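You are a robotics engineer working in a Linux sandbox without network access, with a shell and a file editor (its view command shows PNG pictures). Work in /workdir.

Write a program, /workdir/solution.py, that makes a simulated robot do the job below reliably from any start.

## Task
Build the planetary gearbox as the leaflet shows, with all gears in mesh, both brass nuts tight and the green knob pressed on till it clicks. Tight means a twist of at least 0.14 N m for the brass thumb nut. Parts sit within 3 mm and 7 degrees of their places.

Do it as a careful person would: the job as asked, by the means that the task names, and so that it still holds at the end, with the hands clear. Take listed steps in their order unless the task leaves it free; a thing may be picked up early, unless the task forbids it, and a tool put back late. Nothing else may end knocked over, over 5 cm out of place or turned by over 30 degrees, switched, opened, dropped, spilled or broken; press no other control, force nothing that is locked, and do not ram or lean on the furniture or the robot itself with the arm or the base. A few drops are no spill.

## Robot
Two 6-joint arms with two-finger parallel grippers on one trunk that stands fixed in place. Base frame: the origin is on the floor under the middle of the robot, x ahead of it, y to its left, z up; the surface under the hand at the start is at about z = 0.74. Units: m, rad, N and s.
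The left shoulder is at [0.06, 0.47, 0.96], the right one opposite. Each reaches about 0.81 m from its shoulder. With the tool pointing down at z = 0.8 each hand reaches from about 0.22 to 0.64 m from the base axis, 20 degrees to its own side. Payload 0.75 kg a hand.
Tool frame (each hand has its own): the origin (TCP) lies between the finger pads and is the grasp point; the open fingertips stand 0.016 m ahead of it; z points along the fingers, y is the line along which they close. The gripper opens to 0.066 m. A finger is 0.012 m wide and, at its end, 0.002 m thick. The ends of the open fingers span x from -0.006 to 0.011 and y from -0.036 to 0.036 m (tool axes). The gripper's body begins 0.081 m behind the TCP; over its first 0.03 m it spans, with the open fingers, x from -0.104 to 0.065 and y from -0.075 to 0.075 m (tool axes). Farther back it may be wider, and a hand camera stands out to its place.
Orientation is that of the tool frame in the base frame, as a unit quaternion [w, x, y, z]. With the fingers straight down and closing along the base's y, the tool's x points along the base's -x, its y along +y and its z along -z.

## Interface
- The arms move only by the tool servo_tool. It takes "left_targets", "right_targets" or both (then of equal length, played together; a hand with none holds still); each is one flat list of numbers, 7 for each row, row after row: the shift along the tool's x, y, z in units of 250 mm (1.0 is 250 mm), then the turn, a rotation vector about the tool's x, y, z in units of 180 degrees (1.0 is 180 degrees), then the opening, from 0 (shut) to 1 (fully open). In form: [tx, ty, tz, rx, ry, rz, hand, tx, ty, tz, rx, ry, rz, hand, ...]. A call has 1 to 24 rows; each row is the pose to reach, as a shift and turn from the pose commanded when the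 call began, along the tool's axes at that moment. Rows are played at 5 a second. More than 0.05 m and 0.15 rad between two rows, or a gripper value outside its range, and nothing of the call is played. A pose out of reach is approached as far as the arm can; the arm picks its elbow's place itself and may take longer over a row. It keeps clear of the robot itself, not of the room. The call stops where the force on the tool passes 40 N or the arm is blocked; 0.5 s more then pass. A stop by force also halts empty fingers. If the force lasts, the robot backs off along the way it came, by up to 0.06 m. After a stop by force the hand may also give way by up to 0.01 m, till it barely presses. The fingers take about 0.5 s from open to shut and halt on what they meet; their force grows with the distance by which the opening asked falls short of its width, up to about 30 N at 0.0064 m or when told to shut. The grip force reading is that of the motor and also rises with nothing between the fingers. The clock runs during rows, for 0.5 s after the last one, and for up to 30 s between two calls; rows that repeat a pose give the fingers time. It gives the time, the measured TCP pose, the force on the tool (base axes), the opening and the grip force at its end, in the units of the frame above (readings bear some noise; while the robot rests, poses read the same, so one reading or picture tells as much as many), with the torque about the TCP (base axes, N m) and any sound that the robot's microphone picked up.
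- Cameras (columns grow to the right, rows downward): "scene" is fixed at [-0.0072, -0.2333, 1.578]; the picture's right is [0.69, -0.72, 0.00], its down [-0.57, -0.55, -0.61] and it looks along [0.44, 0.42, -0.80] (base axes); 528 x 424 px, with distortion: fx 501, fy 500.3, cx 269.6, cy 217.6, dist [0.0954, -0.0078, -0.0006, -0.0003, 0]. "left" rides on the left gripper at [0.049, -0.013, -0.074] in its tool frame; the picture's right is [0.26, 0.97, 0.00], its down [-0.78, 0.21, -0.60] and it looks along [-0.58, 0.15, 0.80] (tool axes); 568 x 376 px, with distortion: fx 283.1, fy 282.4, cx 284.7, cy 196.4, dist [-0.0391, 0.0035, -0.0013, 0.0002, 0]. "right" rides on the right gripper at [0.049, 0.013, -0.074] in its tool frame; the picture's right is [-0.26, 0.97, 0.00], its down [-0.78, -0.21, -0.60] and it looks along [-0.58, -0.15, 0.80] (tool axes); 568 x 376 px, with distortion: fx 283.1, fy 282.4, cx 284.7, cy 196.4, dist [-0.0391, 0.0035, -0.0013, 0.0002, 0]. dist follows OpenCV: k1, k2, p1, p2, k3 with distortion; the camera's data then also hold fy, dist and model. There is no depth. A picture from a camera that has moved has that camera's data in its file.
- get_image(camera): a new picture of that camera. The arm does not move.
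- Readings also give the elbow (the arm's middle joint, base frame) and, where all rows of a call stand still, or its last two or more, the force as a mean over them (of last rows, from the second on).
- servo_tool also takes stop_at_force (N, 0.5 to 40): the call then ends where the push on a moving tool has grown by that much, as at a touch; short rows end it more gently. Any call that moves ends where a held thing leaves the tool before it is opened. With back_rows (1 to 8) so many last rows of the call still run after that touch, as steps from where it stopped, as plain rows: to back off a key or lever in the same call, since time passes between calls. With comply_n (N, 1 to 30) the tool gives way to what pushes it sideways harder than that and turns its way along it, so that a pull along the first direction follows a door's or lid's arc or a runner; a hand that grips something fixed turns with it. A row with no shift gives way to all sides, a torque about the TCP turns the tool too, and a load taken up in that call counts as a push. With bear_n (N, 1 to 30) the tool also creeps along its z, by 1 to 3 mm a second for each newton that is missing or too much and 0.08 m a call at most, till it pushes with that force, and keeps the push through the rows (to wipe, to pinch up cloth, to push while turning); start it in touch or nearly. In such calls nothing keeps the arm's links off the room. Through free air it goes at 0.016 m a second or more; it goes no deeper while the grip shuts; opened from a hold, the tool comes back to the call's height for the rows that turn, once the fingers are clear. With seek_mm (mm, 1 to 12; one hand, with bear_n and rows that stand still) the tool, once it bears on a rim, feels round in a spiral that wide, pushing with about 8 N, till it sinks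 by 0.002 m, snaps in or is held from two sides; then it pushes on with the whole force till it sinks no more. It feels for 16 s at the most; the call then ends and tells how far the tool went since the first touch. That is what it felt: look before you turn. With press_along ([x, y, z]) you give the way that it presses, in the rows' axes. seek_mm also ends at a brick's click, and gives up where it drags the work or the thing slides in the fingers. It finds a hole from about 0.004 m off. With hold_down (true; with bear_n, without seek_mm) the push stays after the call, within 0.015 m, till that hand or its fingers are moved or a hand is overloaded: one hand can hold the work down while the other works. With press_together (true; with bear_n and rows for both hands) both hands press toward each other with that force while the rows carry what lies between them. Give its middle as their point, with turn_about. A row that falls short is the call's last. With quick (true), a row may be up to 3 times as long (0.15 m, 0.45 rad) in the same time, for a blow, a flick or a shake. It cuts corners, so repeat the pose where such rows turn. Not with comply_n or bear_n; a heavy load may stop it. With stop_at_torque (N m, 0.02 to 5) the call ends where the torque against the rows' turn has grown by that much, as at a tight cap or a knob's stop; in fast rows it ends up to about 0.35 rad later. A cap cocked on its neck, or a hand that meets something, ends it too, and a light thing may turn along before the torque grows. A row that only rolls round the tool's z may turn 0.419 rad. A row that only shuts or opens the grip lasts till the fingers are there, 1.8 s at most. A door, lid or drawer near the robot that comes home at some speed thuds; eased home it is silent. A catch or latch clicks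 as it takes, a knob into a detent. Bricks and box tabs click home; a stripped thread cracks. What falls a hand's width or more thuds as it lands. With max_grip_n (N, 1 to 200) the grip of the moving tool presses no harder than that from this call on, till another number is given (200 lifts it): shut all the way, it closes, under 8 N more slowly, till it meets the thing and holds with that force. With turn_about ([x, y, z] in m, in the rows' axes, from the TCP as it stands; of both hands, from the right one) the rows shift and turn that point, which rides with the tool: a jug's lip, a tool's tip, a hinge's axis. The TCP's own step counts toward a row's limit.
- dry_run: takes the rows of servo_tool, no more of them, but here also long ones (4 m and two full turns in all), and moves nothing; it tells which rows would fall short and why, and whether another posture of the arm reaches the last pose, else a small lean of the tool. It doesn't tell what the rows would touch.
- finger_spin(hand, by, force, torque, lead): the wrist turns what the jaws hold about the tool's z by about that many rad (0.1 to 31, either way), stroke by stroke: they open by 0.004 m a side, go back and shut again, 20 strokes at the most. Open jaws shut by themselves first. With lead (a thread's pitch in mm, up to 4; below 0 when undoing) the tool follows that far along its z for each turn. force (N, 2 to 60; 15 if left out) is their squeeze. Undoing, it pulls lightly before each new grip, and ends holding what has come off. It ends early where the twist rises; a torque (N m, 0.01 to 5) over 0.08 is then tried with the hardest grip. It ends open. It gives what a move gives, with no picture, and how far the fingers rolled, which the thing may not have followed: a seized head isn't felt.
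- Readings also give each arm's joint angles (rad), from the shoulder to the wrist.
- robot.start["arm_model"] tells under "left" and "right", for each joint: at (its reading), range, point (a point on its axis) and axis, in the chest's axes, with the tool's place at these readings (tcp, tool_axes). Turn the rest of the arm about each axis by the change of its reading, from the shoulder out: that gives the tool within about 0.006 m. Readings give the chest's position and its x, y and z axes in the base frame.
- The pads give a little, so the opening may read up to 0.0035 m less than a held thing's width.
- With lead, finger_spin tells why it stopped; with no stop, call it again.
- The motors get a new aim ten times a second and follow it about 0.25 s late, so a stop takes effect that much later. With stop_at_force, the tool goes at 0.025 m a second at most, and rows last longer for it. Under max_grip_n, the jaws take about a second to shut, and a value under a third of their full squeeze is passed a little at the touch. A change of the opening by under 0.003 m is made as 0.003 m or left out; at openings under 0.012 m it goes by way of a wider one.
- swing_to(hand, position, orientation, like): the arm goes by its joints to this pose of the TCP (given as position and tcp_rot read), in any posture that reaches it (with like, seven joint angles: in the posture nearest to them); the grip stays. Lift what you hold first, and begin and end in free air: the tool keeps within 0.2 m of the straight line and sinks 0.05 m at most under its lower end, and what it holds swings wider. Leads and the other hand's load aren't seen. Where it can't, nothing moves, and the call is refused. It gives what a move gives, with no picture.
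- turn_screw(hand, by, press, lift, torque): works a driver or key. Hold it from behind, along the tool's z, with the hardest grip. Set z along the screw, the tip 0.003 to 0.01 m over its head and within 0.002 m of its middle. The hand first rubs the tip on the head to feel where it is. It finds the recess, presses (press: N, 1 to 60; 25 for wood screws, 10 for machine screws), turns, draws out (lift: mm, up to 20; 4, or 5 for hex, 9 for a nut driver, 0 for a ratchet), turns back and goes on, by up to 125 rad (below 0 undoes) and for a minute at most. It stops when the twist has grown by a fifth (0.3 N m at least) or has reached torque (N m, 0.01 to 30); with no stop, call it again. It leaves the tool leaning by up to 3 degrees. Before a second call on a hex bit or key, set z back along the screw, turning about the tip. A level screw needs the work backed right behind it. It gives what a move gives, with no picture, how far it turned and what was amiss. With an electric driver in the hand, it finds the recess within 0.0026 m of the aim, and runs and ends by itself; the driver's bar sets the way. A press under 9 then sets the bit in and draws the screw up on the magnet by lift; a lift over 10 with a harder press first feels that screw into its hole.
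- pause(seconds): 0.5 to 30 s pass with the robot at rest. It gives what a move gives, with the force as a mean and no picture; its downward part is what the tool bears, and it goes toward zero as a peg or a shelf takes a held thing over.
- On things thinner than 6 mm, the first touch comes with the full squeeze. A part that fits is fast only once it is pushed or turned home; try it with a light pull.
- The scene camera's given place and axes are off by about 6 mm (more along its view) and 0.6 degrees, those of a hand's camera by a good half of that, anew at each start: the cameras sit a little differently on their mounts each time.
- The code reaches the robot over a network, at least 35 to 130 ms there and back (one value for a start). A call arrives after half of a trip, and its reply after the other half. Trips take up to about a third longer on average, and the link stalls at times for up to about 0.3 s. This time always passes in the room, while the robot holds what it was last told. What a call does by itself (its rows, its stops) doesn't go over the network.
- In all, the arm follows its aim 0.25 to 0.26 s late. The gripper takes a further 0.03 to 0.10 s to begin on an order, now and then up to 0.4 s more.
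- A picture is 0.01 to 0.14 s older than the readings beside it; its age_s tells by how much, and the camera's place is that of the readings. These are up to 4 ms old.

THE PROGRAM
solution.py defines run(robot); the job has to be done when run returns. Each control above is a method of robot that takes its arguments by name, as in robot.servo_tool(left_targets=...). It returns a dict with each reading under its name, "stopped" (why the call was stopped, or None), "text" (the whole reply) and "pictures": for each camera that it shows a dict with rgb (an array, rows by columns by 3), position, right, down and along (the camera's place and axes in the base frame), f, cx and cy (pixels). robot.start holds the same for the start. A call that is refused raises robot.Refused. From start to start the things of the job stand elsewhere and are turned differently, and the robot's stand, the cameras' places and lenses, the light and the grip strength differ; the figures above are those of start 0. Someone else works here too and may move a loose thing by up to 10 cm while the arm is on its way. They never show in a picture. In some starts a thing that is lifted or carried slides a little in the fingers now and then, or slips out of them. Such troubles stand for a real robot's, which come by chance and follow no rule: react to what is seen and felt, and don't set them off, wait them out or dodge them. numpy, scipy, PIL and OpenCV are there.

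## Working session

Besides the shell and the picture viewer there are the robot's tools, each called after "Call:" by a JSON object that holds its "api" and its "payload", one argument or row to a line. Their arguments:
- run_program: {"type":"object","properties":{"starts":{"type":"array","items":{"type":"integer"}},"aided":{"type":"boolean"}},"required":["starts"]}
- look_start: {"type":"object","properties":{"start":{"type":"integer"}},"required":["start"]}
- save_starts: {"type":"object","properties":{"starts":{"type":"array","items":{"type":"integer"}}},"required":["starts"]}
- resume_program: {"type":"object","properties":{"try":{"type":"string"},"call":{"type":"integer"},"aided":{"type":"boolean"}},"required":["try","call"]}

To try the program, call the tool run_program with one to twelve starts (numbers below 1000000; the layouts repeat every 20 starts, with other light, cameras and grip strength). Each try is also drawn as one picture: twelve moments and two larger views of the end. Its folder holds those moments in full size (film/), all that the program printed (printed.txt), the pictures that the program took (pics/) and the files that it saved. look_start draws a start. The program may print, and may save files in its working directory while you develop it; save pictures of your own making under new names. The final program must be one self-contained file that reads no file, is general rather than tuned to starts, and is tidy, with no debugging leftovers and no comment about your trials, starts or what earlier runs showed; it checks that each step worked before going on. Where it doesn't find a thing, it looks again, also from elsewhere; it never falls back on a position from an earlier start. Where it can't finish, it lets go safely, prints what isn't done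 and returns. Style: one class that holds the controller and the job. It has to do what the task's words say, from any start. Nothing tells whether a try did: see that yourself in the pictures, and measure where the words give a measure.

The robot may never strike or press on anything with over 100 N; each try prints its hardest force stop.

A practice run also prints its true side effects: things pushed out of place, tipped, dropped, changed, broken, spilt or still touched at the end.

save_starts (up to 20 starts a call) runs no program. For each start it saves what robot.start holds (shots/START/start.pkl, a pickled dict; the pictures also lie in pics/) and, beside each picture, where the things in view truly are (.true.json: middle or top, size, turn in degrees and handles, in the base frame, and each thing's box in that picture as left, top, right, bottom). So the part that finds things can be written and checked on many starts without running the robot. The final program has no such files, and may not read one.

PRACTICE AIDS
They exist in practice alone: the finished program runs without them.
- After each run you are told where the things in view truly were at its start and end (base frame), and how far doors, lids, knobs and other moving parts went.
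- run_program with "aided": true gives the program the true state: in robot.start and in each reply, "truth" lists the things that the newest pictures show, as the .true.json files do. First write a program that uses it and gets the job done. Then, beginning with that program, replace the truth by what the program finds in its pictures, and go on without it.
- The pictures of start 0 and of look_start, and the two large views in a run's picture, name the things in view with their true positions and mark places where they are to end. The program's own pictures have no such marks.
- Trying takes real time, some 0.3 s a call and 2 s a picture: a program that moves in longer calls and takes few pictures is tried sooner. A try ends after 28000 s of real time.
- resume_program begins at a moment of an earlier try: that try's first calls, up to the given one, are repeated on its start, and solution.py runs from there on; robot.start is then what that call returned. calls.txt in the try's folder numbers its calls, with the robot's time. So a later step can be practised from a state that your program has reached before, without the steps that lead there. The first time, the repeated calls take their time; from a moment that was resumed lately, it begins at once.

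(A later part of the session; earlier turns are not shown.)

```bash
cd /workdir; cat src/j_hold.py src/k_job.py src/j_nuts.py
```

```text
    # ------------------------------------------------------------ taking and placing

    def sees(self, arm, part, least=0.3):
        score, count = self.look(arm).scores.get(id(part), (0, 0))
        #~ say("  sees", part.kind, score, count, err(self, part))
        return score > least

    def track(self, arm):
        """Follows the held part by sight; where it has slid too far for that, fits it anew."""
        part, view = arm.held, self.look(arm)
        score, count = view.scores.get(id(part), (0, 0))
        #~ say("  sees", part.kind, score, count, err(self, part))
        if score < 0.65 * part.score:
            pinch, others = self.hand(arm) @ shift(z=-3), [body for body in self.scene() if body is not part]
            swivel = 0.1 if part.kind == "axle" else 1
            guesses = [lifted(pinch, -drop) @ turn(y=angle * DEG * swivel) @ inv(pinch) @ part.pose
                       for drop in (0, -3, 4) for angle in (0, -9, 9, -20, 20, -35, 35)]
            sigma = np.repeat([2, 0.08 * swivel], 3)
            fits = [trial(part.kind, {**self.shapes, "streak": part.shape}, where, [view], others, sigma, (8, 4, 2.5))
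                    for where in guesses]
            best, where = max(fits, key=lambda found: found[0])
            #~ say("  regain", score, part.score, best, fits[0][0], gap(part.pose, where) * [1, 1, 1, 57, 57, 57])
            if best > max(1.25 * score, 0.65 * part.score):
                self.put(part, where, sigma / 2)
                part.grip, part.shape, score = inv(self.hand(arm)) @ where, self.shapes[part.kind], best
        part.score += 0.2 * (score - part.score)

    def jostle(self, amount=1.0):
        """Allows for the play of the housing in its brackets and of the parts that turn in it."""
        self.loosen(self.housing, amount * np.array([0.25, 0.25, 0, 0, 0, 0.003]))
        for part in self.parts:
            if part.parent and part.kind in ("carrier", "planet", "sun"):
                self.loosen(part, amount * np.array([0.05, 0.05, 0, 0, 0, 0.02 if part.kind == "carrier" else 0.05]))

    def may_slide(self, arm, amount=1.0):
        """Allows for a held part to slide up or down in the fingers and to swivel between them."""
        hand = self.hand(arm)
        if arm.held.kind == "axle":  # it mirrors its surroundings, so sight alone cannot tell how it leans
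            amount *= 0.1
        self.loosen(arm.held, (0, 0, 0.25 * amount, 0, 0, 0), shift(*hand[:3, 3]))
        self.loosen(arm.held, amount * np.array([0.05, 0.04, 0.03, 0.003, 0.015, 0.003]), hand @ shift(z=-2))

    def shut(self, arm, **options):
        return self.set_opening(arm, 0, 2, **options)

    def reach_down(self, arm, target, low=1.2):
        """Brings the open hand down to the pose that target() gives, or till it touches."""
        for _ in range(4):
            self.hover(arm, backed(target(), 7), 4)
            for _ in range(10):
                way, goal = backing(target()), target()
                height = self.hand(arm)[2, 3] - goal[2, 3]
                sink = np.clip(0.8 * height - 0.2, 0, 3.0)
                off = goal[:3, 3] + way * (height - sink) / way[2] - self.hand(arm)[:3, 3]
                #~ say("   reach", off[:2], height, self.pressure(arm))
                if self.pressure(arm) > 3 or height < 0.8 and np.hypot(*off[:2]) < 1.3:
                    break
                self.nudge(arm, np.r_[0.7 * off[:2], -sink])
            if height > -low:
                break
        return height

    def grasp(self, part, leg):
        """Shuts the fingers on a part with the planned grip."""
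        arm, faint, self.intent = leg.arm, self.faint(part), part.pose @ leg.hand
        self.travel(arm, backed(self.intent, 32), min(WIDE, leg.width + PICK_PLAY + 1))
        self.loosen(part, (0.5, 0.5, 0.02, 0, 0, 0.02))
        there = self.sees(arm, part, 0.22) or faint
        if there:
            self.glide(arm, backed(part.pose @ leg.hand, 16))
        if not there or not (self.sees(arm, part, 0.22) or faint):
            raise RuntimeError(f"the {part.kind} is not where it was")
        self.reach_down(arm, lambda: part.pose @ leg.hand)
        self.sees(arm, part)
        #~ say("  at", gap(part.pose @ leg.hand, self.hand(arm)) * [1, 1, 1, 57, 57, 57])
        if np.linalg.norm(gap(part.pose @ leg.hand, self.hand(arm))[:3]) > 5.5:
            raise RuntimeError(f"the fingers do not get round the {part.kind}")
        self.shut(arm)
        #~ say("  shut", arm.opening, leg.width, gap(part.pose @ leg.hand, self.hand(arm)) * [1, 1, 1, 57, 57, 57])
        if not leg.width - 3.8 < arm.opening < leg.width + 1.5:
            if arm.opening < 2:
                self.phantoms.append((part.kind, carry(part.pose, part.shape.middle)))
            self.set_opening(arm, min(WIDE, leg.width + PICK_PLAY))
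            raise RuntimeError(f"the fingers did not close on the {part.kind} as planned")
        self.attach(arm, part, leg.width)
        self.loosen(part, faint * np.array([0.7, 0.7, 2.5, 0, 0, 0]))
        self.loosen(part, (0.15, 1.5, 0.1, 0.03, 0.003, 0.05), self.hand(arm) @ shift(z=-2))
        self.learn(adjoint(inv(part.grip))[[1, 3]] @ self.own_slopes(part),
                   gap(np.eye(4), inv(leg.hand @ part.grip))[[1, 3]], (0.25, 0.015))

    def pick(self, part, leg):
        part.parent = None
        self.grasp(part, leg)
        self.glide(leg.arm, backed(self.hand(leg.arm), 25), 5)
        self.may_slide(leg.arm, 2)
        part.score *= 0.6
        self.track(leg.arm)
        #~ say("  grip", leg.arm.opening, gap(leg.hand, inv(part.grip)) * [1, 1, 1, 57, 57, 57])

    def release(self, arm):
        """Opens the fingers a little and draws them up and away."""
        self.drive(arm, [arm.q], free=False)
        self.set_opening(arm, min(WIDE, arm.held.width + PLACE_PLAY + 1.5), 2)
        part = self.detach(arm)
        self.glide(arm, backed(self.hand(arm), 30), 5)
        self.loosen(part, (1, 1, 2, 0.05, 0.05, 0.05))

    def bring(self, arm, place, height):
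        """Carries the held part to a height above a place."""
        self.intent = place @ inv(arm.held.grip)
        self.travel(arm, lifted(self.intent, height))
        self.may_slide(arm, 3)
        self.track(arm)

    def set_down(self, arm, place):
        part = arm.held
        self.bring(arm, place, 20)
        self.reach_down(arm, lambda: place @ inv(part.grip))
        self.release(arm)

    def put_aside(self, arm):
        """Sets the held part down on a clear spot of the board: as it rests best, or else as it hangs."""
        part = arm.held
        resting, hanging = resting_turns(part.kind), about(2, np.arange(0, 360, 30) * DEG) @ pose(part.pose[:3, :3])
        for turns, height in ((resting, 1), (resting, 5), (hanging, 1), (hanging, 12)):
            leg = self.plan(part, lifted(self.free_places(part, turns), height), regrip=False)
            if leg:
                self.reframe(part, inv(leg.likeness))
                return self.set_down(arm, leg.place)
        raise RuntimeError(f"there is no room to put the {part.kind} down")

    def fetch(self, part):
        """Gets a part into a hand, in a grip that suits its seat; returns that seat."""
        drop = FITS[part.kind].drop
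        for _ in range(5):
            direct = not self.faint(part)  # a lying axle is stood up first, where it shows better
            if not part.arm:
                leg = self.plan(part, lifted(self.seats(part), drop), direct=direct)
                if not leg:
                    raise RuntimeError(f"no hand can take the {part.kind}")
                #~ say("==", part.kind, leg.arm.name, lean(part.pose @ leg.hand), leg.cost, leg.final, leg.hand[:3, 3])
                self.pick(part, leg)
            leg = self.plan(part, lifted(self.seats(part), drop), direct=direct)
            if not leg:
                raise RuntimeError(f"the {part.kind} cannot be taken to its place in this grip")
            #~ say("  place", leg.cost, leg.final, leg.place[:3, 3], lean(leg.place @ leg.likeness @ inv(part.grip)))
            self.reframe(part, inv(leg.likeness))
            if leg.final:
                return lifted(leg.place, -drop)
            self.set_down(part.arm, leg.place)
            self.find(part)
        raise RuntimeError(f"found no good grip on the {part.kind}")

    def lower(self, arm, aside):
        """Lowers the held part by sight to this offset from its seat; tells if it got well in.

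        A broad part is slid about on the rim. A slim one is not, as it would swivel in the fingers.
        """
        part, stuck = arm.held, 0
        fits, radius = FITS[part.kind], min(part.shape.hi[0], 13)
        for _ in range(40):
            pressure = self.pressure(arm)
            self.jostle(1 if gap(self.home(part), part.pose)[2] < fits.entry + 2 else 0.1)
            self.may_slide(arm, 1 if pressure > 1 else 0.3)
            self.track(arm)
            goal = self.home(part)
            off = goal[:3, 3] - part.pose[:3, 3]
            off, height, spin = off[:2], -off[2], heading(goal @ inv(part.pose))
            rim = height + radius * max(0.0, tilt(inv(goal) @ part.pose) - 3 * DEG)
            stuck = stuck + 1 if pressure > 1.8 else 0
            #~ say("   in", off, height, spin * 57, "tilt", tilt(inv(goal) @ part.pose) * 57, "F", pressure, stuck)
            if height < 0.6 or stuck >= 3 and rim < min(fits.entry - 1.3, fits.drop + 0.5):
                return True
            slim = part.kind in ("axle", "sun") and height > fits.entry - 2.4
            if stuck > (2 if slim else 11):
                break
            if rim < fits.entry - 2.4:
                move = 0.6 * beyond(off, 1.2 - 0.2 * min(stuck, 5))
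            elif stuck > 4:
                move = 0.9 * (off + 0.45 * np.sqrt(stuck - 4) * np.array([np.cos(1.9 * stuck), np.sin(1.9 * stuck)]))
            else:
                move = 0.9 * beyond(off + aside, 0.7) if stuck else 0.65 * (off + aside)
            wait = fits.entry + 0.8 < height < fits.entry + 3.5 and np.hypot(*(off + aside)) > 1.0
            sink = 0 if wait or pressure > 3.5 + 0.3 * stuck * (rim < fits.entry - 2.4) else 1.2 if stuck else 2.5
            self.nudge(arm, np.r_[move, -sink], 0.6 * spin, part.grip[:3, 3])
        return rim < fits.entry - 4 or rim < fits.entry - 0.7 and np.hypot(*off) < 0.5

    def insert(self, arm, seat):
        """Takes the held part to its seat; after each miss it lifts it and tries a little aside."""
        part, entry = arm.held, FITS[arm.held.kind].entry
        self.bring(arm, seat, entry + 16)
        for attempt in range(7 if part.kind == "axle" else 4):
            aside = np.sqrt(attempt) * np.array([np.cos(2.4 * attempt), np.sin(2.4 * attempt)])
            self.hover(arm, shift(*aside, entry + 7) @ self.home(part) @ inv(part.grip))
            if self.lower(arm, aside):
                return
        raise RuntimeError(f"the {part.kind} does not go in")

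    def take_in_place(self, part):
        """Grips a part where it sits, without lifting it; returns the arm."""
        leg = self.plan(part, part.pose[None], regrip=False)
        if not leg:
            raise RuntimeError(f"no hand can take the {part.kind}")
        self.grasp(part, leg)
        return leg.arm

    # ------------------------------------------------------------ the job

    def of_kind(self, kind):
        return [part for part in self.parts if part.kind == kind]

    def next_part(self):
        return next((part for part in self.parts if not part.done), None)

    def bearer(self, part):
        kind = {"axle": "carrier", "planet": "carrier", "knob": "sun"}.get(part.kind)
        return self.of_kind(kind)[0] if kind else self.housing

    def bearing_of(self, part):
        """The direction in which a part lies from the middle of the housing, and its turn there."""
        local = inv(self.housing.pose) @ part.pose
        return np.arctan2(local[1, 3], local[0, 3]), heading(local)

    def seats(self, part):
        """The poses that a part may take in the gearbox, with its teeth set to mesh."""
        kind, base = part.kind, self.bearer(part).pose
        if kind == "carrier":
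            seats = shift(z=7) @ about(2, np.arange(0, 120, 10) * DEG)
        elif kind == "axle":
            seats = about(2, THIRDS) @ shift(ORBIT, 0, 9)
        elif kind == "planet":
            phase = 15 * DEG - 3 * heading(inv(self.housing.pose) @ base)
            seats = about(2, THIRDS) @ shift(ORBIT, 0, 17) @ turn(z=phase)
        elif kind == "sun":
            phases = [2 * way - spin + 15 * DEG for way, spin in map(self.bearing_of, self.of_kind("planet"))]
            seats = [shift(z=17) @ turn(z=np.angle(np.exp(12j * np.array(phases)).sum()) / 12)]
        elif kind == "nut":
            seats = [shift(0, side * STUD, 47) for side in SIDES]
        else:
            seats = [shift(z={"bearing": 6, "ring": 24, "cover": 38, "knob": 35.5}[kind])]
        taken = [other.pose[:2, 3] for other in self.of_kind(kind) if other.parent and other is not part]
        return np.array([seat for seat in base @ np.array(seats)
                         if all(np.hypot(*(seat[:2, 3] - place)) > 15 for place in taken)])

    def home(self, part):
        """The seat nearest to a part, facing as nearly like the part as it may."""
        seat = min(self.seats(part), key=lambda seat: np.hypot(*(seat[:2, 3] - part.pose[:2, 3])))
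        spin = heading(inv(seat) @ part.pose)
        return seat @ turn(z=spin - (wrap(spin, KEYED[part.kind]) if part.kind in KEYED else 0))

    def misfit(self, part):
        """How far a part's middle is aside from its seat and above it, and how the part is tilted and turned."""
        middle = shift(*part.shape.middle)
        off = gap(self.home(part) @ middle, part.pose @ middle)
        return np.hypot(*off[:2]), off[2], np.hypot(*off[3:5]), abs(off[5])

    def seated(self, part):
        """Tells if a part is seen to sit in its seat; if so, the filter takes it to sit just there."""
        aside, height, slant, spin = self.misfit(part)
        proud = part.kind in ("nut", "knob")
        #~ if aside < 20: say("  left", aside, height, slant * 57, spin * 57, err(self, part))
        if (aside > 2.2 or not -4 < height < FITS[part.kind].seated or part.kind == "planet" and spin > MESH_PLAY
                or slant > (12 if proud or part.kind == "axle" else 6.5) * DEG):
            return False
        self.pin(part, self.home(part), (0.1, 0.1, 9 if proud else 0.1, 0.005, 0.005, 9), self.bearer(part))
        part.parent = self.bearer(part)
        return True

    def halfway(self, part):
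        """Tells if a part has stuck on its way into its seat, so that pushing is safer than pulling."""
        aside, height, slant, _ = self.misfit(part)
        return aside < 3 and slant < 12 * DEG and FITS[part.kind].seated < height < FITS[part.kind].entry - 1

    def check_teeth(self):
        """Marks the planet as undone whose teeth would stand most in the ring's way, if any do."""
        self.jostle(2)
        self.views_of([carry(self.housing.pose, (0, 0, 38))] * 2, 150)
        misses = [abs(heading(inv(self.home(planet)) @ planet.pose)) for planet in self.of_kind("planet")]
        #~ say("  teeth", 15 * np.array(misses))
        if max(misses) > MESH_PLAY:
            planet = self.of_kind("planet")[np.argmax(misses)]
            planet.parent, planet.done = None, False
            raise RuntimeError("a planet's teeth are in the ring's way")

    def mount(self, part):
        """Takes a part from wherever it is to its place in the gearbox, and makes it fast there."""
        if part.kind == "ring":
            self.check_teeth()
        self.find(part)
        if not self.seated(part):
            part.left, part.pushed, self.clicked = THREAD, self.halfway(part) and not part.pushed, False
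            if part.pushed:
                arm = self.take_in_place(part)
                self.lower(arm, np.zeros(2))
            else:
                seat = self.fetch(part)
                arm = part.arm
                #~ snapshot(self, "held " + part.kind); self.seat_now = seat
                self.insert(arm, seat)
            #~ snapshot(self, "in " + part.kind)
            if part.kind == "knob":
                self.press_on(arm)
            self.release(arm)
            if not (self.sees(arm, part, 0.2) and self.seated(part)):
                raise RuntimeError(f"the {part.kind} is not seen in its place")
        if part.kind == "nut":
            #~ snapshot(self, "on nut")
            self.screw_down(part)
        if part.kind == "knob" and not self.clicked:
            self.press_again(part)
        part.done = True
        #~ snapshot(self, part.kind)

    def press_again(self, knob):
        """Takes a new grip on the knob where it sits, and presses it."""
        arm = self.take_in_place(knob)
        self.press_on(arm)
        self.release(arm)
        if not self.clicked:
            raise RuntimeError("the knob has not clicked")

    def clear_hands(self):
        """Lifts the working hand away, and has it put down what it holds."""
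        for arm in self.arms:
            if not arm.parked:
                if not arm.held and arm.order < 5:
                    self.set_opening(arm, min(WIDE, arm.opening + 8))
                self.glide(arm, backed(self.hand(arm), 30), 5)
            if arm.held:
                self.may_slide(arm, 3)
                self.track(arm)
                self.put_aside(arm)

    def assemble(self):
        """Mounts the parts in the leaflet's order, trying again after mishaps."""
        mishaps, shaken = [], False
        while self.next_part():
            part = self.next_part()
            try:
                if shaken:
                    self.clear_hands()
                shaken, self.intent = False, None
                self.mount(part)
            except (RuntimeError, self.robot.Refused) as trouble:
                #~ say("TROUBLE", trouble); snapshot(self, "trouble")
                mishaps, shaken = mishaps + [part.slot], True
                if self.intent is not None:
                    self.setbacks.append(self.intent)
                if mishaps.count(part.slot) > 5 or len(mishaps) > 20:
                    raise
                print(f"Trying again: {trouble}.")

    def unseen(self):
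        """The parts on top of the gearbox that a last look does not show in their places."""
        self.jostle(2)
        views = self.views_of([carry(self.housing.pose, (0, 0, 50))] * 2, 190)
        return [part for part in self.parts if part.kind in ("ring", "cover", "nut", "knob")
                and max(view.scores.get(id(part), (0, 0))[0] for view in views) < 0.2]

    def build(self):
        """Does the whole job, leaves the hands clear and says how it went."""
        try:
            self.take_stock()
            #~ snapshot(self, "found")
            self.assemble()
            for part in self.unseen():
                part.done = False
        except (RuntimeError, self.robot.Refused) as trouble:
            print(f"Giving up: {trouble}.")
        finally:
            self.withdraw()
            undone = [part.kind for part in self.parts if not part.done]
            print(f"Not done: {', '.join(undone)}." if undone else "The gearbox is built.")

    def withdraw(self):
        """Lets go of whatever is held, and parks both arms."""
        for _ in range(3):
            try:
                self.clear_hands()
                for arm in self.arms:
                    if not arm.parked:
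                        self.park(arm)
                return
            except (RuntimeError, self.robot.Refused) as trouble:
                print(f"While withdrawing: {trouble}.")


def run(robot):
    GearboxBuilder(robot).build()

    # ------------------------------------------------------------ screwing and pressing

    def easy_run(self, arm, hands, maps):
        """The longest unbroken run of these hand poses that an arm can follow with ease, its elbow well bent."""
        q = self.joints(arm, hands)
        smooth = np.r_[True, np.abs(np.diff(q, axis=0)).max(1) < 0.3]
        easy = (self.hand_costs(arm, hands, NUT_GAP, maps) < 2.4) & smooth & (q[:, 2] > 0.8)
        ends = np.flatnonzero(np.r_[True, ~easy, True])
        k = np.diff(ends).argmax()
        return hands[ends[k]:ends[k + 1] - 1]

    def stroke_round(self, nut):
        """The arm with the longest clockwise stroke round a nut, and its hand poses about the origin."""
        centre, maps, strokes = shift(*self.home(nut)[:3, 3]), self.obstacles(nut), []
        for arm in self.arms:
            for lean in np.r_[0, 15:46:5, -45:-14:5] * DEG:
                #~ if FORCE_LEAN and abs(lean / DEG) < FORCE_LEAN: continue
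                hands = (shift(z=6.5 + 4 * abs(np.sin(lean))) @ about(2, -np.arange(110) * NOTCH)
                         @ DOWN @ turn(y=lean) @ shift(z=2))
                run = inv(centre) @ self.easy_run(arm, centre @ hands, maps)[:46]
                strokes.append((len(run) - 6 * abs(lean), arm, run))
        return max(strokes, key=lambda stroke: stroke[0])[1:]

    def straddle(self, arm, nut, hand):
        """Sets the open fingers round a nut, unless they stand there already; hand is from the nut."""
        def target():
            return shift(*nut.pose[:3, 3]) @ hand

        self.jostle()
        off = gap(target(), self.hand(arm))
        if np.linalg.norm(off[:3]) > 6 or np.linalg.norm(off[3:]) > 0.1:
            self.glide(arm, backed(self.hand(arm), 22), 5)
            self.travel(arm, backed(target(), 22), NUT_GAP)
        if not self.sees(arm, nut, 0.2):
            raise RuntimeError("the nut is not on its stud")
        off = self.hand(arm)[:3, 3] - target()[:3, 3]
        if np.hypot(*off[:2]) > 1.8 or not -1.5 < off[2] < 2.2:
            self.reach_down(arm, target)

    def stroke(self, arm, nut, hands, **options):
        """Grips a nut, turns it along these hand poses, lets go and turns back; tells if the torque stopped it."""
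        self.straddle(arm, nut, hands[0])
        self.shut(arm)
        if abs(arm.opening - 19.4) > 2:
            self.set_opening(arm, NUT_GAP)
            raise RuntimeError("the fingers did not close on the nut")
        centre, start = carry(nut.pose, (0, 0, 8)), self.hand(arm)
        to_wrist = unit(carry(arm.shoulder @ forward(arm.q + arm.zeros), (0, 0, -WRIST)) - centre)
        axis = to_wrist if to_wrist[2] > np.cos(3 * DEG) else UP
        path = np.array([shift(*centre) @ turn(*-k * NOTCH * axis) @ shift(*-centre) @ start for k in range(len(hands))])
        stopped = self.drive(arm, self.joints(arm, path[1:]), free=False, **options)
        k = np.argmin([np.linalg.norm(gap(hand, self.hand(arm))[3:]) for hand in path])
        off = self.hand(arm)[:3, 3] - path[k, :3, 3]
        #~ say("  stroke", k * 6, (stopped or "")[-75:-60], arm.opening, arm.twist, off.round(1), nut.left, gap(self.home(nut), nut.pose)[2], nut_truth(self, nut))
        self.set_opening(arm, NUT_GAP, 2)
        if np.hypot(*off[:2]) < 3:
            self.drive(arm, self.joints(arm, path[k::-1]))
        height, advance = gap(self.home(nut), nut.pose)[2], PITCH * k * NOTCH / (2 * np.pi)
        nut.left = max(nut.left, height + 0.8 if height > 2 else 0) - advance
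        nut.pose = lifted(nut.pose, -np.clip(height, 0, advance))
        self.loosen(nut, (0, 0, 0.1 + 0.4 * advance, 0, 0, 0))
        return "torque" in (stopped or "")

    def screw_down(self, nut):
        """Runs a nut down its stud and pulls it up till the pads slip, which takes more than the twist asked for.

        An upright hand feels the twist. A leaning one cannot, beside the friction of its joints;
        it goes by the nut's height and gives it more turns than its thread holds.
        """
        arm, hands = self.stroke_round(nut)
        upright = tilt(hands[0] @ DOWN) < 0.01
        #~ say("== screw", arm.name, len(hands) * 6 - 6, lean(hands[0]))
        self.travel(arm, backed(shift(*nut.pose[:3, 3]) @ hands[0], 22), NUT_GAP)
        for _ in range(int(12 * 60 / (len(hands) - 1)) + 6):
            if nut.left <= 0:
                break
            if not upright:
                self.stroke(arm, nut, hands)
            elif self.stroke(arm, nut, hands, stop_at_torque=SNUG):
                self.stroke(arm, nut, hands[:7])
                if self.stroke(arm, nut, hands[:7], stop_at_torque=TIGHT):
                    nut.left = 0
        for _ in range(3 * upright):
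            self.stroke(arm, nut, hands[:7])
        self.glide(arm, backed(self.hand(arm), 30), 5)
        if nut.left > 0:
            raise RuntimeError("the nut does not go down")

    def press_on(self, arm):
        """Presses the held knob down ever harder, till it clicks; the shoulder presses, the rest stays put."""
        start = arm.q.copy()
        for _ in range(12):
            if self.clicked or self.pressure(arm) > 28:
                break
            arm.fine = arm.fine + np.where(np.arange(6) == 1, 0.009, 0.4 * (start - arm.q))
            if self.finish(arm, [arm.fine], arm.q):
                break
            #~ say("  press", self.pressure(arm), self.clicked)
```

```bash
cd /workdir; cat src/f_core.py src/g_move.py src/e_land.py; cat dev/t19.py dev/e_all.py dev/hooks.py
```

```text
# ---------------------------------------------------------------- the controller and the job

KIT = ("bearing", "carrier", "axle", "axle", "axle", "planet", "planet", "planet",
       "ring", "sun", "cover", "nut", "nut", "knob")
ARM_DOUBT = np.r_[10, 10, 6, 0.015, 0.008, 0.008, 0.04, 0.04, 0.04, [0.6] * 3, [0.006] * 3, np.zeros(6)]
PLAY_DOUBT = np.array([0.45, 0.45, 0.45, 0.002, 0.002, 0.002])


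class GearboxBuilder:
    """Finds the parts of the kit and puts them together, checking each step by sight.

    One Kalman filter holds the errors of both arms (the shoulder's place, the joints' zeros,
    the hand's seat, the play of the moment) and of each part's pose, in the hand or on the table.
    """

    def __init__(self, robot):
        self.robot = robot
        self.board = Record(kind="board", shape=make_shape(board_layers(), 0.5, 1.5), pose=np.eye(4))
        self.ground = bare_ground(self.board.shape)
        self.shapes = {kind: make_shape(layers) for kind, layers in
                       dict(part_layers(), housing=housing_layers()).items()}
        for shape in self.shapes.values():
            shape.cloud = surface_points(shape)
            shape.sparse = thinned(shape.cloud, 3)
        self.shapes["streak"].cloud = self.shapes["axle"].cloud
        self.grips = {kind: make_grips(kind, self.shapes[kind]) for kind in SITES}
        self.arms = [Record(name=name, side=side, origin=np.array([60, side * 470, 960]), slot=21 * k,
                            shoulder=np.eye(4), zeros=np.zeros(6), seat=np.eye(4), play=np.zeros(6),
                            q=None, aim=None, bias=np.zeros((2, 6)), order=WIDE, drag=4.3, held=None, parked=False)
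                     for k, (name, side) in enumerate((("left", 1), ("right", -1)))]
        self.housing, *self.parts = (
            Record(kind=kind, shape=self.shapes[kind], slot=42 + 6 * k, pose=None, arm=None, grip=None,
                   parent=None, done=False, pushed=False, left=THREAD, last=None, score=0.0) for k, kind in enumerate(("housing",) + KIT))
        self.spread = np.diag(np.r_[ARM_DOUBT, ARM_DOUBT, np.zeros(6 * len(KIT) + 6)] ** 2)
        self.put(self.housing, np.eye(4), (1, 1, 0.05, 0.001, 0.001, 0.015))
        self.clicked, self.phantoms, self.setbacks, self.intent = False, [], [], None
        self.note(robot.start)

    # ------------------------------------------------------------ what is known

    def listen(self, reply):
        self.clicked |= any(word in str(reply.get("heard")) for word in ("snap", "click"))
        #~ if reply.get("heard"): say("HEARD", reply["heard"])
        return reply

    def note(self, reply):
        """Takes in the readings of a reply."""
        self.listen(reply)
        for arm in self.arms:
            w, x, y, z = reply[arm.name + "_tcp_rot"]
            place = 1000 * np.array(reply[arm.name + "_position"]) - arm.origin
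            tool = pose(Rotation.from_quat([x, y, z, w]).as_matrix(), place)
            moved = np.full(6, 1e3) if arm.q is None else gap(forward(arm.q), tool)
            kept = 0.93 * np.exp(-np.linalg.norm(moved[:3]) / 120 - np.linalg.norm(moved[3:]) / 0.5)
            play = slice(arm.slot + 15, arm.slot + 21)
            self.spread[play] *= kept
            self.spread[:, play] *= kept
            self.spread[play, play] += np.diag(PLAY_DOUBT ** 2) * (1 - kept * kept)
            arm.q, arm.play = backward(tool), kept * arm.play
            arm.opening, arm.posture = 1000 * reply[arm.name + "_width"], reply[arm.name + "_joint angles"]
            arm.twist = reply[arm.name + "_wrist_torque"][2]
            arm.force = (reply.get(arm.name + "_mean force") or reply[arm.name + "_contact_force"])[2]
            if arm.held:
                arm.held.pose = self.hand(arm) @ arm.held.grip
        return reply

    def hand(self, arm, q=None):
        """The true pose of a hand at its present joint readings, or at these."""
        return arm.shoulder @ forward((arm.q if q is None else q) + arm.zeros) @ TIP @ arm.seat @ step(arm.play)

    def joints(self, arm, hand):
        """The joint readings that put a hand at these poses."""
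        return backward(inv(arm.shoulder) @ hand @ inv(TIP @ arm.seat @ step(arm.play))) - arm.zeros

    def hand_slopes(self, arm):
        slopes = np.zeros((6, len(self.spread)))
        slopes[:, arm.slot:arm.slot + 21] = np.c_[np.r_[self.hand(arm)[:3, :3].T, np.zeros((3, 3))],
                                                  jacobian(arm.q + arm.zeros), np.eye(6), np.eye(6)]
        return slopes

    def own_slopes(self, part):
        return np.eye(6, len(self.spread), part.slot)

    def part_slopes(self, part):
        slopes = self.own_slopes(part)
        return slopes + adjoint(part.grip) @ self.hand_slopes(part.arm) if part.arm else slopes

    def doubt(self, slopes):
        return np.sqrt(np.abs(np.diag(slopes @ self.spread @ slopes.T)))

    def absorb(self, slopes, pull, info):
        """Updates the filter with a pull on the quantities that the slopes stand for."""
        gain = self.spread @ slopes.T
        change = gain @ pull
        self.spread -= gain @ np.linalg.solve(np.eye(len(pull)) + info @ slopes @ gain, info) @ gain.T
        self.spread = (self.spread + self.spread.T) / 2
        for arm in self.arms:
            own = change[arm.slot:arm.slot + 21]
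            arm.shoulder = shift(*own[:3]) @ arm.shoulder
            arm.zeros, arm.seat, arm.play = arm.zeros + own[3:9], arm.seat @ step(own[9:15]), arm.play + own[15:]
        for part in self.known():
            own = step(change[part.slot:part.slot + 6])
            if part.arm:
                part.grip = part.grip @ own
            part.pose = self.hand(part.arm) @ part.grip if part.arm else part.pose @ own

    def learn(self, slopes, off, sigma):
        """Updates the filter with a direct measurement."""
        info = np.diag(np.broadcast_to(sigma, len(off)).astype(float) ** -2)
        self.absorb(slopes, np.linalg.solve(np.eye(len(off)) + info @ slopes @ self.spread @ slopes.T,
                                            info @ off), info)

    def loosen(self, part, sigma, frame=None):
        """Adds doubt about the pose of a part and all that it bears, along its axes or a frame's."""
        into = np.zeros((len(self.spread), 6))
        for other in self.parts + [self.housing]:
            bearer = other
            while bearer and bearer is not part:
                bearer = bearer.parent
            if bearer:
                into[other.slot:other.slot + 6] = adjoint(inv(part.pose if frame is None else frame) @ other.pose)
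        self.spread += into * np.square(sigma) @ into.T

    def put(self, part, where, sigma):
        """Gives a part a new pose and forgets its old one."""
        own = slice(part.slot, part.slot + 6)
        self.spread[own], self.spread[:, own], part.pose = 0, 0, where
        part.shape = shape_at(self.shapes, part.kind, where)
        self.loosen(part, sigma)

    def attach(self, arm, part, width):
        """Lets a part ride with the hand that has just shut on it."""
        part.grip, part.width = inv(self.hand(arm)) @ part.pose, width
        self.rebase(part, -adjoint(part.grip) @ self.hand_slopes(arm))
        part.arm, part.shape, arm.held = arm, self.shapes[part.kind], part

    def detach(self, arm):
        part = arm.held
        self.rebase(part, adjoint(part.grip) @ self.hand_slopes(arm))
        part.arm, part.shape, arm.held = None, shape_at(self.shapes, part.kind, part.pose), None
        return part

    def forget(self, part):
        part.last, part.pose, part.parent = carry(part.pose, part.shape.middle), None, None

    def reframe(self, part, likeness):
        """Moves a part's frame to one in which it looks the same."""
        self.rebase(part, (adjoint(likeness) - np.eye(6)) @ self.own_slopes(part))
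        part.pose = part.pose @ likeness
        if part.arm:
            part.grip = part.grip @ likeness

    def rebase(self, part, slopes):
        change = np.eye(len(self.spread))
        change[part.slot:part.slot + 6] += slopes
        self.spread = change @ self.spread @ change.T

    def pin(self, part, where, sigma, parent=None):
        """Takes a part to be at a pose, within sigma along its axes; a parent carries that pose."""
        slopes = self.part_slopes(part)
        if parent:
            slopes = slopes - adjoint(inv(parent.pose) @ part.pose) @ self.part_slopes(parent)
        self.learn(slopes, gap(part.pose, where), sigma)

    def faint(self, part):
        """Tells if a part shows only as a gleam, as a lying axle does."""
        return part.shape is self.shapes["streak"]

    def known(self):
        return [part for part in [self.housing] + self.parts if part.pose is not None]

    def terrain(self, without=None):
        """The heights of all that lies on the table."""
        height = self.ground.copy()
        for part in self.known():
            if not part.arm and part is not without:
                points = carry(part.pose, part.shape.cloud)
                np.maximum.at(height.reshape(-1), ground_cell(points), points[:, 2])
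        return height

    # ------------------------------------------------------------ moving

    def send(self, arm, aims, orders, **options):
        """Plays joint aims and openings as rows of the servo tool; tells why it stopped, if it did."""
        rows, last = [], forward(arm.aim)
        for aim, order in zip(aims, orders):
            rows += [(tool, order) for tool in straight(last, forward(aim), 47, 0.128)]
            last = rows[-1][0]
        while rows:
            chunk, rows, origin = rows[:24], rows[24:], forward(arm.aim)
            flat = np.ravel([np.r_[gap(origin, tool) / np.repeat([250, np.pi], 3), order / WIDE]
                             for tool, order in chunk])
            reply = self.note(self.robot.servo_tool(**{arm.name + "_targets": flat.tolist()}, **options))
            arm.aim, arm.order, arm.parked = backward(chunk[-1][0]), chunk[-1][1], False
            stopped = reply["stopped"] or "out of reach" * ("out of reach" in reply["text"])
            #~ if stopped: say("STOP", arm.name, stopped[:90], arm.q, [l[50:150] for l in reply["text"].split("\n") if "reach" in l])
            if stopped:
                arm.aim = arm.q.copy()
                if "force" in stopped or "reach" in stopped:
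                    self.regain(arm)
            if arm.held and arm.opening < 0.5 * arm.held.width:
                part = self.detach(arm)
                self.forget(part)
                raise RuntimeError(f"the {part.kind} slipped out of the fingers")
            if stopped:
                return stopped
        return None

    def finish(self, arm, aims, q, opening=None, **options):
        """Plays joint aims, then rocks the last one within the shoulder's slack at the angles q.

        The robot takes over the wrist's aim only after a step of some size; the rocking is that step.
        """
        rock = np.sign((slack(q) + arm.bias)[:, 1].mean() - (aims[-1] - q)[1]) * np.array([0, 0.015, 0, 0, 0, 0])
        aims = [*aims, aims[-1] + rock] + [aims[-1]] * 3
        return self.send(arm, aims, [arm.order if opening is None else opening] * len(aims), **options)

    def drive(self, arm, path, opening=None, free=True, **options):
        """Follows a path of joint readings, leading each joint by the slack that its friction takes.

        A move through free air teaches the slack.
        """
        aims, q, lead = [], arm.q, arm.aim - arm.q
        for target in path:
            low, high = slack(target) + arm.bias
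            before = lead
            lead = np.clip(np.clip(lead, low, high) + (target - q) * (high - low) / 0.0016, low, high)
            if np.abs(lead - before).max() > 0.02 and np.abs(target - q).max() > 0.006:
                aims.append(q + lead)
            aims.append(target + lead)
            q = target
        stopped = self.finish(arm, aims, q, opening, **options)
        #~ TRACE.append(("drive", arm.name, free, q, arm.q.copy(), arm.aim.copy(), np.array([lead <= low, lead >= high]), arm.bias.copy()))
        if free and not stopped and np.abs(q - arm.q).max() > 0.08:
            #~ say("ASTRAY", q - arm.q)
            self.regain(arm)
            return "astray"
        if free and not stopped:
            short = np.clip(q - arm.q, -0.02, 0.02)
            common = 0.5 * np.where(np.abs(short) > 0.008, short, 0)
            arm.bias += 0.35 * short * [lead <= low, lead >= high] + common
            narrow = np.maximum(0.001 - np.diff(slack(q) + arm.bias, axis=0), 0)
            arm.bias += narrow * [[-0.5], [0.5]]
        return stopped

    def glide(self, arm, target, stride=12.0, opening=None, **options):
        """Moves the hand straight to a pose."""
        return self.drive(arm, self.joints(arm, straight(self.hand(arm), target, stride)), opening, **options)

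    def hover(self, arm, target, stride=6.0):
        """Comes down to a pose, and rests the aims of the waist and the elbow amid their slack."""
        above = backed(target, 8)
        self.drive(arm, self.joints(arm, np.r_[straight(self.hand(arm), above), [above], straight(above, target, stride)]))
        arm.drag += 0.5 * np.clip(arm.force - arm.drag, -2, 2)
        arm.fine = np.where(FINE_JOINTS, arm.aim, arm.q + (slack(arm.q) + arm.bias).mean(0))

    def pressure(self, arm):
        """How hard the hand presses down: the force beyond the joints' drag on a free way down."""
        return arm.force - arm.drag

    def nudge(self, arm, move, spin=0.0, point=np.zeros(3)):
        """After hover, moves a point of the hand a little, by the wrist and the sinking shoulder alone."""
        hand = self.hand(arm)
        slopes = adjoint(pose(hand[:3, :3].T, point)) @ jacobian(arm.q + arm.zeros)
        slopes = slopes[[0, 1, 5, 2]][:, FINE_JOINTS]
        aside, free = np.r_[move[:2], spin], self.pressure(arm) < 2
        sink = max(0.0, np.linalg.solve(slopes, np.r_[aside, move[2]])[0] if free else move[2] / slopes[3, 0])
        change = np.r_[0, sink, 0, np.linalg.solve(slopes[:3, 1:], aside - slopes[:3, 0] * sink * free)]
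        change *= min(1.0, 0.08 / (np.abs(change).max() + 1e-9))
        start, arm.fine, count = arm.fine, arm.fine + change, int(abs(move[2]) / 2.6) + 1
        return self.finish(arm, [start + change * (k + 1) / count for k in range(count)], arm.q + change)

    def travel(self, arm, target, opening=None, margin=14.0):
        """Takes the hand to a pose, rising over all that is in the way."""
        for other in self.arms:
            if other is not arm and not other.parked:
                self.park(other)
        return self.cross(arm, target, opening, margin) and self.cross(arm, target, opening, margin)

    def cross(self, arm, target, opening, margin):
        """One go at travelling; tells why it stopped, if it did."""
        start, end = arm.q, self.joints(arm, target)
        fine = np.linspace(start, end, 200)
        hands = self.hand(arm, fine)
        way = np.r_[0, np.cumsum(np.maximum(
            np.linalg.norm(np.diff(hands[:, :3, 3], axis=0), axis=1) / 42,
            np.linalg.norm(np.diff(hands[:, :3, :3], axis=0), axis=(1, 2)) / 0.165))]
        points = [skin[::3] if k == 0 else skin for o in {arm.opening, opening or arm.opening}
                  for k, skin in enumerate(hand_skin(o))]
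        if arm.held:
            points.append(carry(arm.held.grip, arm.held.shape.sparse))
        need = margin - clearance(hands, np.vstack(points), fenced(self.terrain(), 10))
        rise = max(0.0, need.max())
        across = lifted(hands[np.searchsorted(way, np.linspace(0, way[-1], int(way[-1]) + 2)).clip(0, 199)], rise)
        up = self.joints(arm, straight(hands[0], across[0], 20)) if rise > 2 else []
        down = self.joints(arm, straight(across[-1], target, 20)) if rise > 2 else []
        across = self.joints(arm, across)
        if len(up) and need[0] > 0 and opening is not None and abs(opening - arm.order) > 1:
            stopped = self.drive(arm, up)
            return stopped or self.drive(arm, [*across, across[-1], *down], opening)
        return self.drive(arm, [*up, *across, across[-1], *down], opening)

    def parking(self, arm):
        return shift(230, 10 * arm.side, 70) @ DOWN

    def park(self, arm):
        """Takes an arm out of the way, to its own side."""
        for other in self.arms:
            other.parked, other.was_parked = True, other.parked
        self.travel(arm, arm.shoulder @ self.parking(arm) @ TIP, None if arm.held else WIDE)
        for other in self.arms:
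            other.parked = other is arm or other.was_parked

    def swing(self, arm, tool):
        """Goes by the joints to a pose from the shoulder, which also makes the aim known."""
        x, y, z, w = Rotation.from_matrix(tool[:3, :3]).as_quat()
        place = (tool[:3, 3] + arm.origin) / 1000
        reply = self.note(self.robot.swing_to(hand=arm.name, position=place.tolist(), orientation=[w, x, y, z],
                                              like=arm.posture))
        arm.aim = arm.q.copy() if reply["stopped"] else backward(tool)

    def regain(self, arm):
        """Makes the aim known again after the robot has changed it by an unknown amount."""
        try:
            self.swing(arm, forward(arm.q + (slack(arm.q) + arm.bias).mean(0)))
        except self.robot.Refused:
            arm.aim = arm.q.copy()

    def set_opening(self, arm, opening, rows=3, **options):
        return self.send(arm, [arm.aim] * rows, [opening] * rows, **options)

# ---------------------------------------------------------------- the terrain

GROUND_X, GROUND_Y = np.arange(-340, 341), np.arange(-700, 701)
LEAFLET = 148


def ground_cell(points):
    column = np.clip((points[..., 0] - GROUND_X[0] + 0.5).astype(np.int32), 0, len(GROUND_X) - 1)
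    row = np.clip((points[..., 1] - GROUND_Y[0] + 0.5).astype(np.int32), 0, len(GROUND_Y) - 1)
    return row * len(GROUND_X) + column


def bare_ground(board):
    """The heights of the table and the board."""
    return np.maximum(board.top.take(board.cell_of(*np.meshgrid(GROUND_X, GROUND_Y))), TABLE).astype(np.float32)


def widened(height, radius):
    return cv2.dilate(height, cv2.getStructuringElement(cv2.MORPH_ELLIPSE, (2 * radius + 1,) * 2))


def narrowed(height, radius):
    return -widened(-height, radius)


def fenced(height, radius):
    """A terrain with a margin round everything, and with the leaflet that leans behind the board."""
    return widened(np.maximum(height, np.clip(1.75 * (GROUND_X - LEAFLET), TABLE, 265).astype(np.float32)), radius)


def clearance(poses, points, height):
    """For each pose, how far the lowest of these points stays above the terrain."""
    if poses.ndim == 3 and len(poses) > 300:
        return np.concatenate([clearance(poses[k:k + 300], points, height) for k in range(0, len(poses), 300)])
    poses = poses.astype(np.float32)
    placed = points.astype(np.float32) @ poses[..., :3, :3].swapaxes(-1, -2) + poses[..., None, :3, 3]
    return (placed[..., 2] - height.take(ground_cell(placed))).min(-1)

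from replay import *
import time
ns=code(); globals().update({k:v for k,v in ns.items() if k not in('run','print')})
D=pickle.load(open('dev/survey.pkl','rb'))
NAME={'bearing':'bearing','carrier':'carrier','axle':'axle','planet':'planet gear','ring':'ring gear','sun':'sun','cover':'cover','nut':'nut','knob':'knob'}
class R: start=pickle.load(open('runs/010_start100/tape.pkl','rb'))['start']
t0=time.time(); b=GearboxBuilder(R); print('init',time.time()-t0,{k:len(g.hands) for k,g in b.grips.items()},[len(x) for x in hand_skin(20)])
import resource; print('MB',resource.getrusage(resource.RUSAGE_SELF).ru_maxrss//1024)
def lean(h): return np.arctan2(h[2,0],-h[2,2])/DEG
try: POSES=pickle.load(open('dev/poses.pkl','rb'))
except Exception: POSES={}
for run in sys.argv[1:]:
    d=D['010_start'+run]; restore(b,d['snap'])
    if run not in POSES:
        V=[Record(**v) for v in d['views']]
        for v in V: v.image=v.image.astype(np.float32)
        for kind in CUES:
            for p,t in zip([p for p in b.parts if p.kind==kind],[t for t in d['truth'] if NAME[kind] in t['name']]):
                sc,w=best_pose(kind,b.shapes,(1,*t['at'][:2],int(kind=='axle' and 45<t['tilt']<135)),V,b.scene(),b.terrain()); b.put(p,w,np.ones(6))
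        POSES[run]=[p.pose for p in b.parts]; pickle.dump(POSES,open('dev/poses.pkl','wb'))
    for p,w in zip(b.parts,POSES[run]):
        if w is not None: b.put(p,w,np.ones(6))
    print('==',run); n={}; t0=time.time()
    for p in b.parts:
        if p.pose is None: continue
        k=n[p.kind]=n.get(p.kind,-1)+1; C=b.parts[1].pose
        G={'bearing':lambda:[shift(z=6)],'carrier':lambda:[shift(z=7)@turn(z=a*DEG) for a in range(0,120,10)],'axle':lambda:[C@turn(z=k*120*DEG)@shift(30,0,9)],'planet':lambda:[C@turn(z=k*120*DEG)@shift(30,0,17)],
           'ring':lambda:[shift(z=24)],'sun':lambda:[shift(z=17)],'cover':lambda:[shift(z=38)],'nut':lambda:[shift(0,62*(2*k-1),47)],'knob':lambda:[shift(z=52)]}[p.kind]()
        line=f'{p.kind[:4]}{tilt(p.pose)/DEG:.0f}:'
        for _ in range(4):
            L=b.plan(p,lifted(np.array(G),FITS[p.kind].drop),direct=not b.faint(p))
            if L is None: line+=' NONE'; b.put(p,G[0],np.ones(6)); break
            same=likenesses(p.kind,b.shapes[p.kind]); 
            line+=f" {L.arm.name[0]}{lean(p.pose@L.hand):.0f}"+('' if L.final else f">({L.place[0,3]:.0f},{L.place[1,3]:.0f},t{tilt(L.place)/DEG:.0f})")+f" c{L.cost:.1f}"
            b.put(p,G[L.goal] if L.final else lifted(L.place,-1),np.ones(6))
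            if L.final: break
        print(line,end=' | ')
    print(round(time.time()-t0),'s')
print('MB',resource.getrusage(resource.RUSAGE_SELF).ru_maxrss//1024)
def experiment(b): b.build()
import pickle,time,traceback,base64,copy
np.set_printoptions(precision=2,suppress=True,linewidth=200)
class Views(list):
    def append(s,v):
        if OFFLINE: list.append(s,v)
TRACE=[];VIEWS=Views();SAID=[];SNAP=None;SNAPS=[];OFFLINE=False
def say(*a):
    line=f'[{len(TAPE.log)}] '+' '.join('%.2f'%x if isinstance(x,float) else str(x) for x in a); SAID.append(line)
    if OFFLINE: print(line)
    else: open('said.txt','a').write(line+'\n')
def strip(r):
    r=dict(r); r['pictures']={c:{k:v for k,v in p.items() if k!='rgb'} for c,p in r.get('pictures',{}).items()}; return r
class Tape:
    def __init__(s,robot): s.r=robot; s.start=robot.start; s.Refused=robot.Refused; s.log=[]; s.truth=robot.start.get('truth')
    def __getattr__(s,name):
        def call(**k):
            try: r=getattr(s.r,name)(**k)
            except s.Refused as e:
                s.log.append((name,k,str(e))); say('REFUSED',name,str(e)[:300]); raise
            s.log.append((name,k,strip(r)))
            if r.get('truth'): s.truth=r['truth']
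            return r
        return call
def snapshot(b,tag):
    say('SNAP',tag)
    d=dict(spread=b.spread.copy(),arms=[{k:copy.deepcopy(v) for k,v in vars(a).items() if k!='held'} for a in b.arms],
           parts=[{k:(v.name if k=='arm' and v else v.slot if k=='parent' and v else copy.deepcopy(v)) for k,v in vars(p).items() if k!='shape'} for p in [b.housing]+b.parts])
    SNAPS.append((len(TAPE.log),tag,d))
    if tag=='trouble': dump()
def dump():
    if not OFFLINE: pickle.dump(dict(start=strip(TAPE.start),log=TAPE.log,trace=TRACE,snaps=SNAPS,snap=SNAP),open('tape.pkl','wb'))
def restore(b,d):
    b.spread=d['spread'].copy(); b.overview=[]; b.take_stock=lambda:None
    for a,x in zip(b.arms,d['arms']): vars(a).update(copy.deepcopy(x)); a.held=None
    for p,x in zip([b.housing]+b.parts,d['parts']):
        vars(p).update(copy.deepcopy(x))
        if p.parent: p.parent=([b.housing]+b.parts)[(p.parent-42)//6]
        if 'left' not in x: p.left=THREAD
        if 'pushed' not in x: p.pushed=False
        if 'done' not in x: p.done=bool(p.parent)
        if p.pose is not None: p.shape=shape_at(b.shapes,p.kind,p.pose)
        if p.arm: p.arm=[a for a in b.arms if a.name==p.arm][0]; p.arm.held=p; p.shape=b.shapes[p.kind]
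def run(robot):
    global TAPE,B
    TAPE=Tape(robot); t=time.process_time()
    try:
        B=GearboxBuilder(TAPE)
        if SNAP: restore(B,pickle.loads(base64.b64decode(SNAP)))
        experiment(B)
    except Exception: 
        say(traceback.format_exc()); print(traceback.format_exc()[-150:])
    import resource; print('calls',len(TAPE.log),'cpu',round(time.process_time()-t),'MB',resource.getrusage(resource.RUSAGE_SELF).ru_maxrss//1024)
    dump()
NAME={'bearing':'bearing','carrier':'carrier','axle':'axle','planet':'planet gear','ring':'ring gear','sun':'sun','cover':'cover','nut':'nut','knob':'knob','housing':'housing'}
def truths(kind,truth=None):
    T=truth or TAPE.truth or []; O=[t for t in list(T)+list(TAPE.start.get('truth') or []) if 'board' in t['name']]
    if not O: return []
    return [dict(t,at=1000*(np.array(t['centre'])-[*O[0]['centre'][:2],.752])) for t in T if NAME[kind] in t['name']]
def err(b,part):
    T=truths(part.kind)
    if not T: return ''
    m=carry(part.pose,b.shapes[part.kind].middle); t=min(T,key=lambda t:np.linalg.norm(t['at']-m))
    return f"err {(m-t['at']).round(1)} true {t['at'].round(0)} tilt {tilt(part.pose)/DEG:.0f}/{t['tilt']:.0f}"
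def cheat(b,V):
    T=[]
    for l in [TAPE.start]+[l[2] for l in TAPE.log]:
        for t in l.get('truth') or []:
            if not any(u['name']==t['name'] and np.linalg.norm(np.subtract(u['centre'],t['centre']))<.004 for u in T): T.append(t)
    for kind in CUES:
        for p,t in zip([p for p in b.parts if p.kind==kind],truths(kind,T)):
            sc,w=best_pose(kind,b.shapes,(1,*t['at'][:2],int(kind=='axle' and 45<t['tilt']<135)),V,b.scene(),b.terrain())
            if kind in('ring','cover') and t['tilt']<3: w=shift(*t['at'][:2],t['at'][2]-b.shapes[kind].middle[2])@turn(z=(t['yaw']+90)*DEG)
            b.put(p,w,(1.5,1.5,1.5,.08,.08,.08)); b.rest(p); say(kind,sc,w[:3,3],tilt(p.pose)/DEG)
def lean(h): return np.arctan2(h[2,0],-h[2,2])/DEG
FORCE_LEAN=0
def nut_truth(b,p):
    T=truths(p.kind)
    if not T: return ''
    t=min(T,key=lambda t:np.linalg.norm(t['at']-p.pose[:3,3])); return f"true {t['at'].round(0)} yaw {t['yaw']} tilt {t['tilt']}"
```

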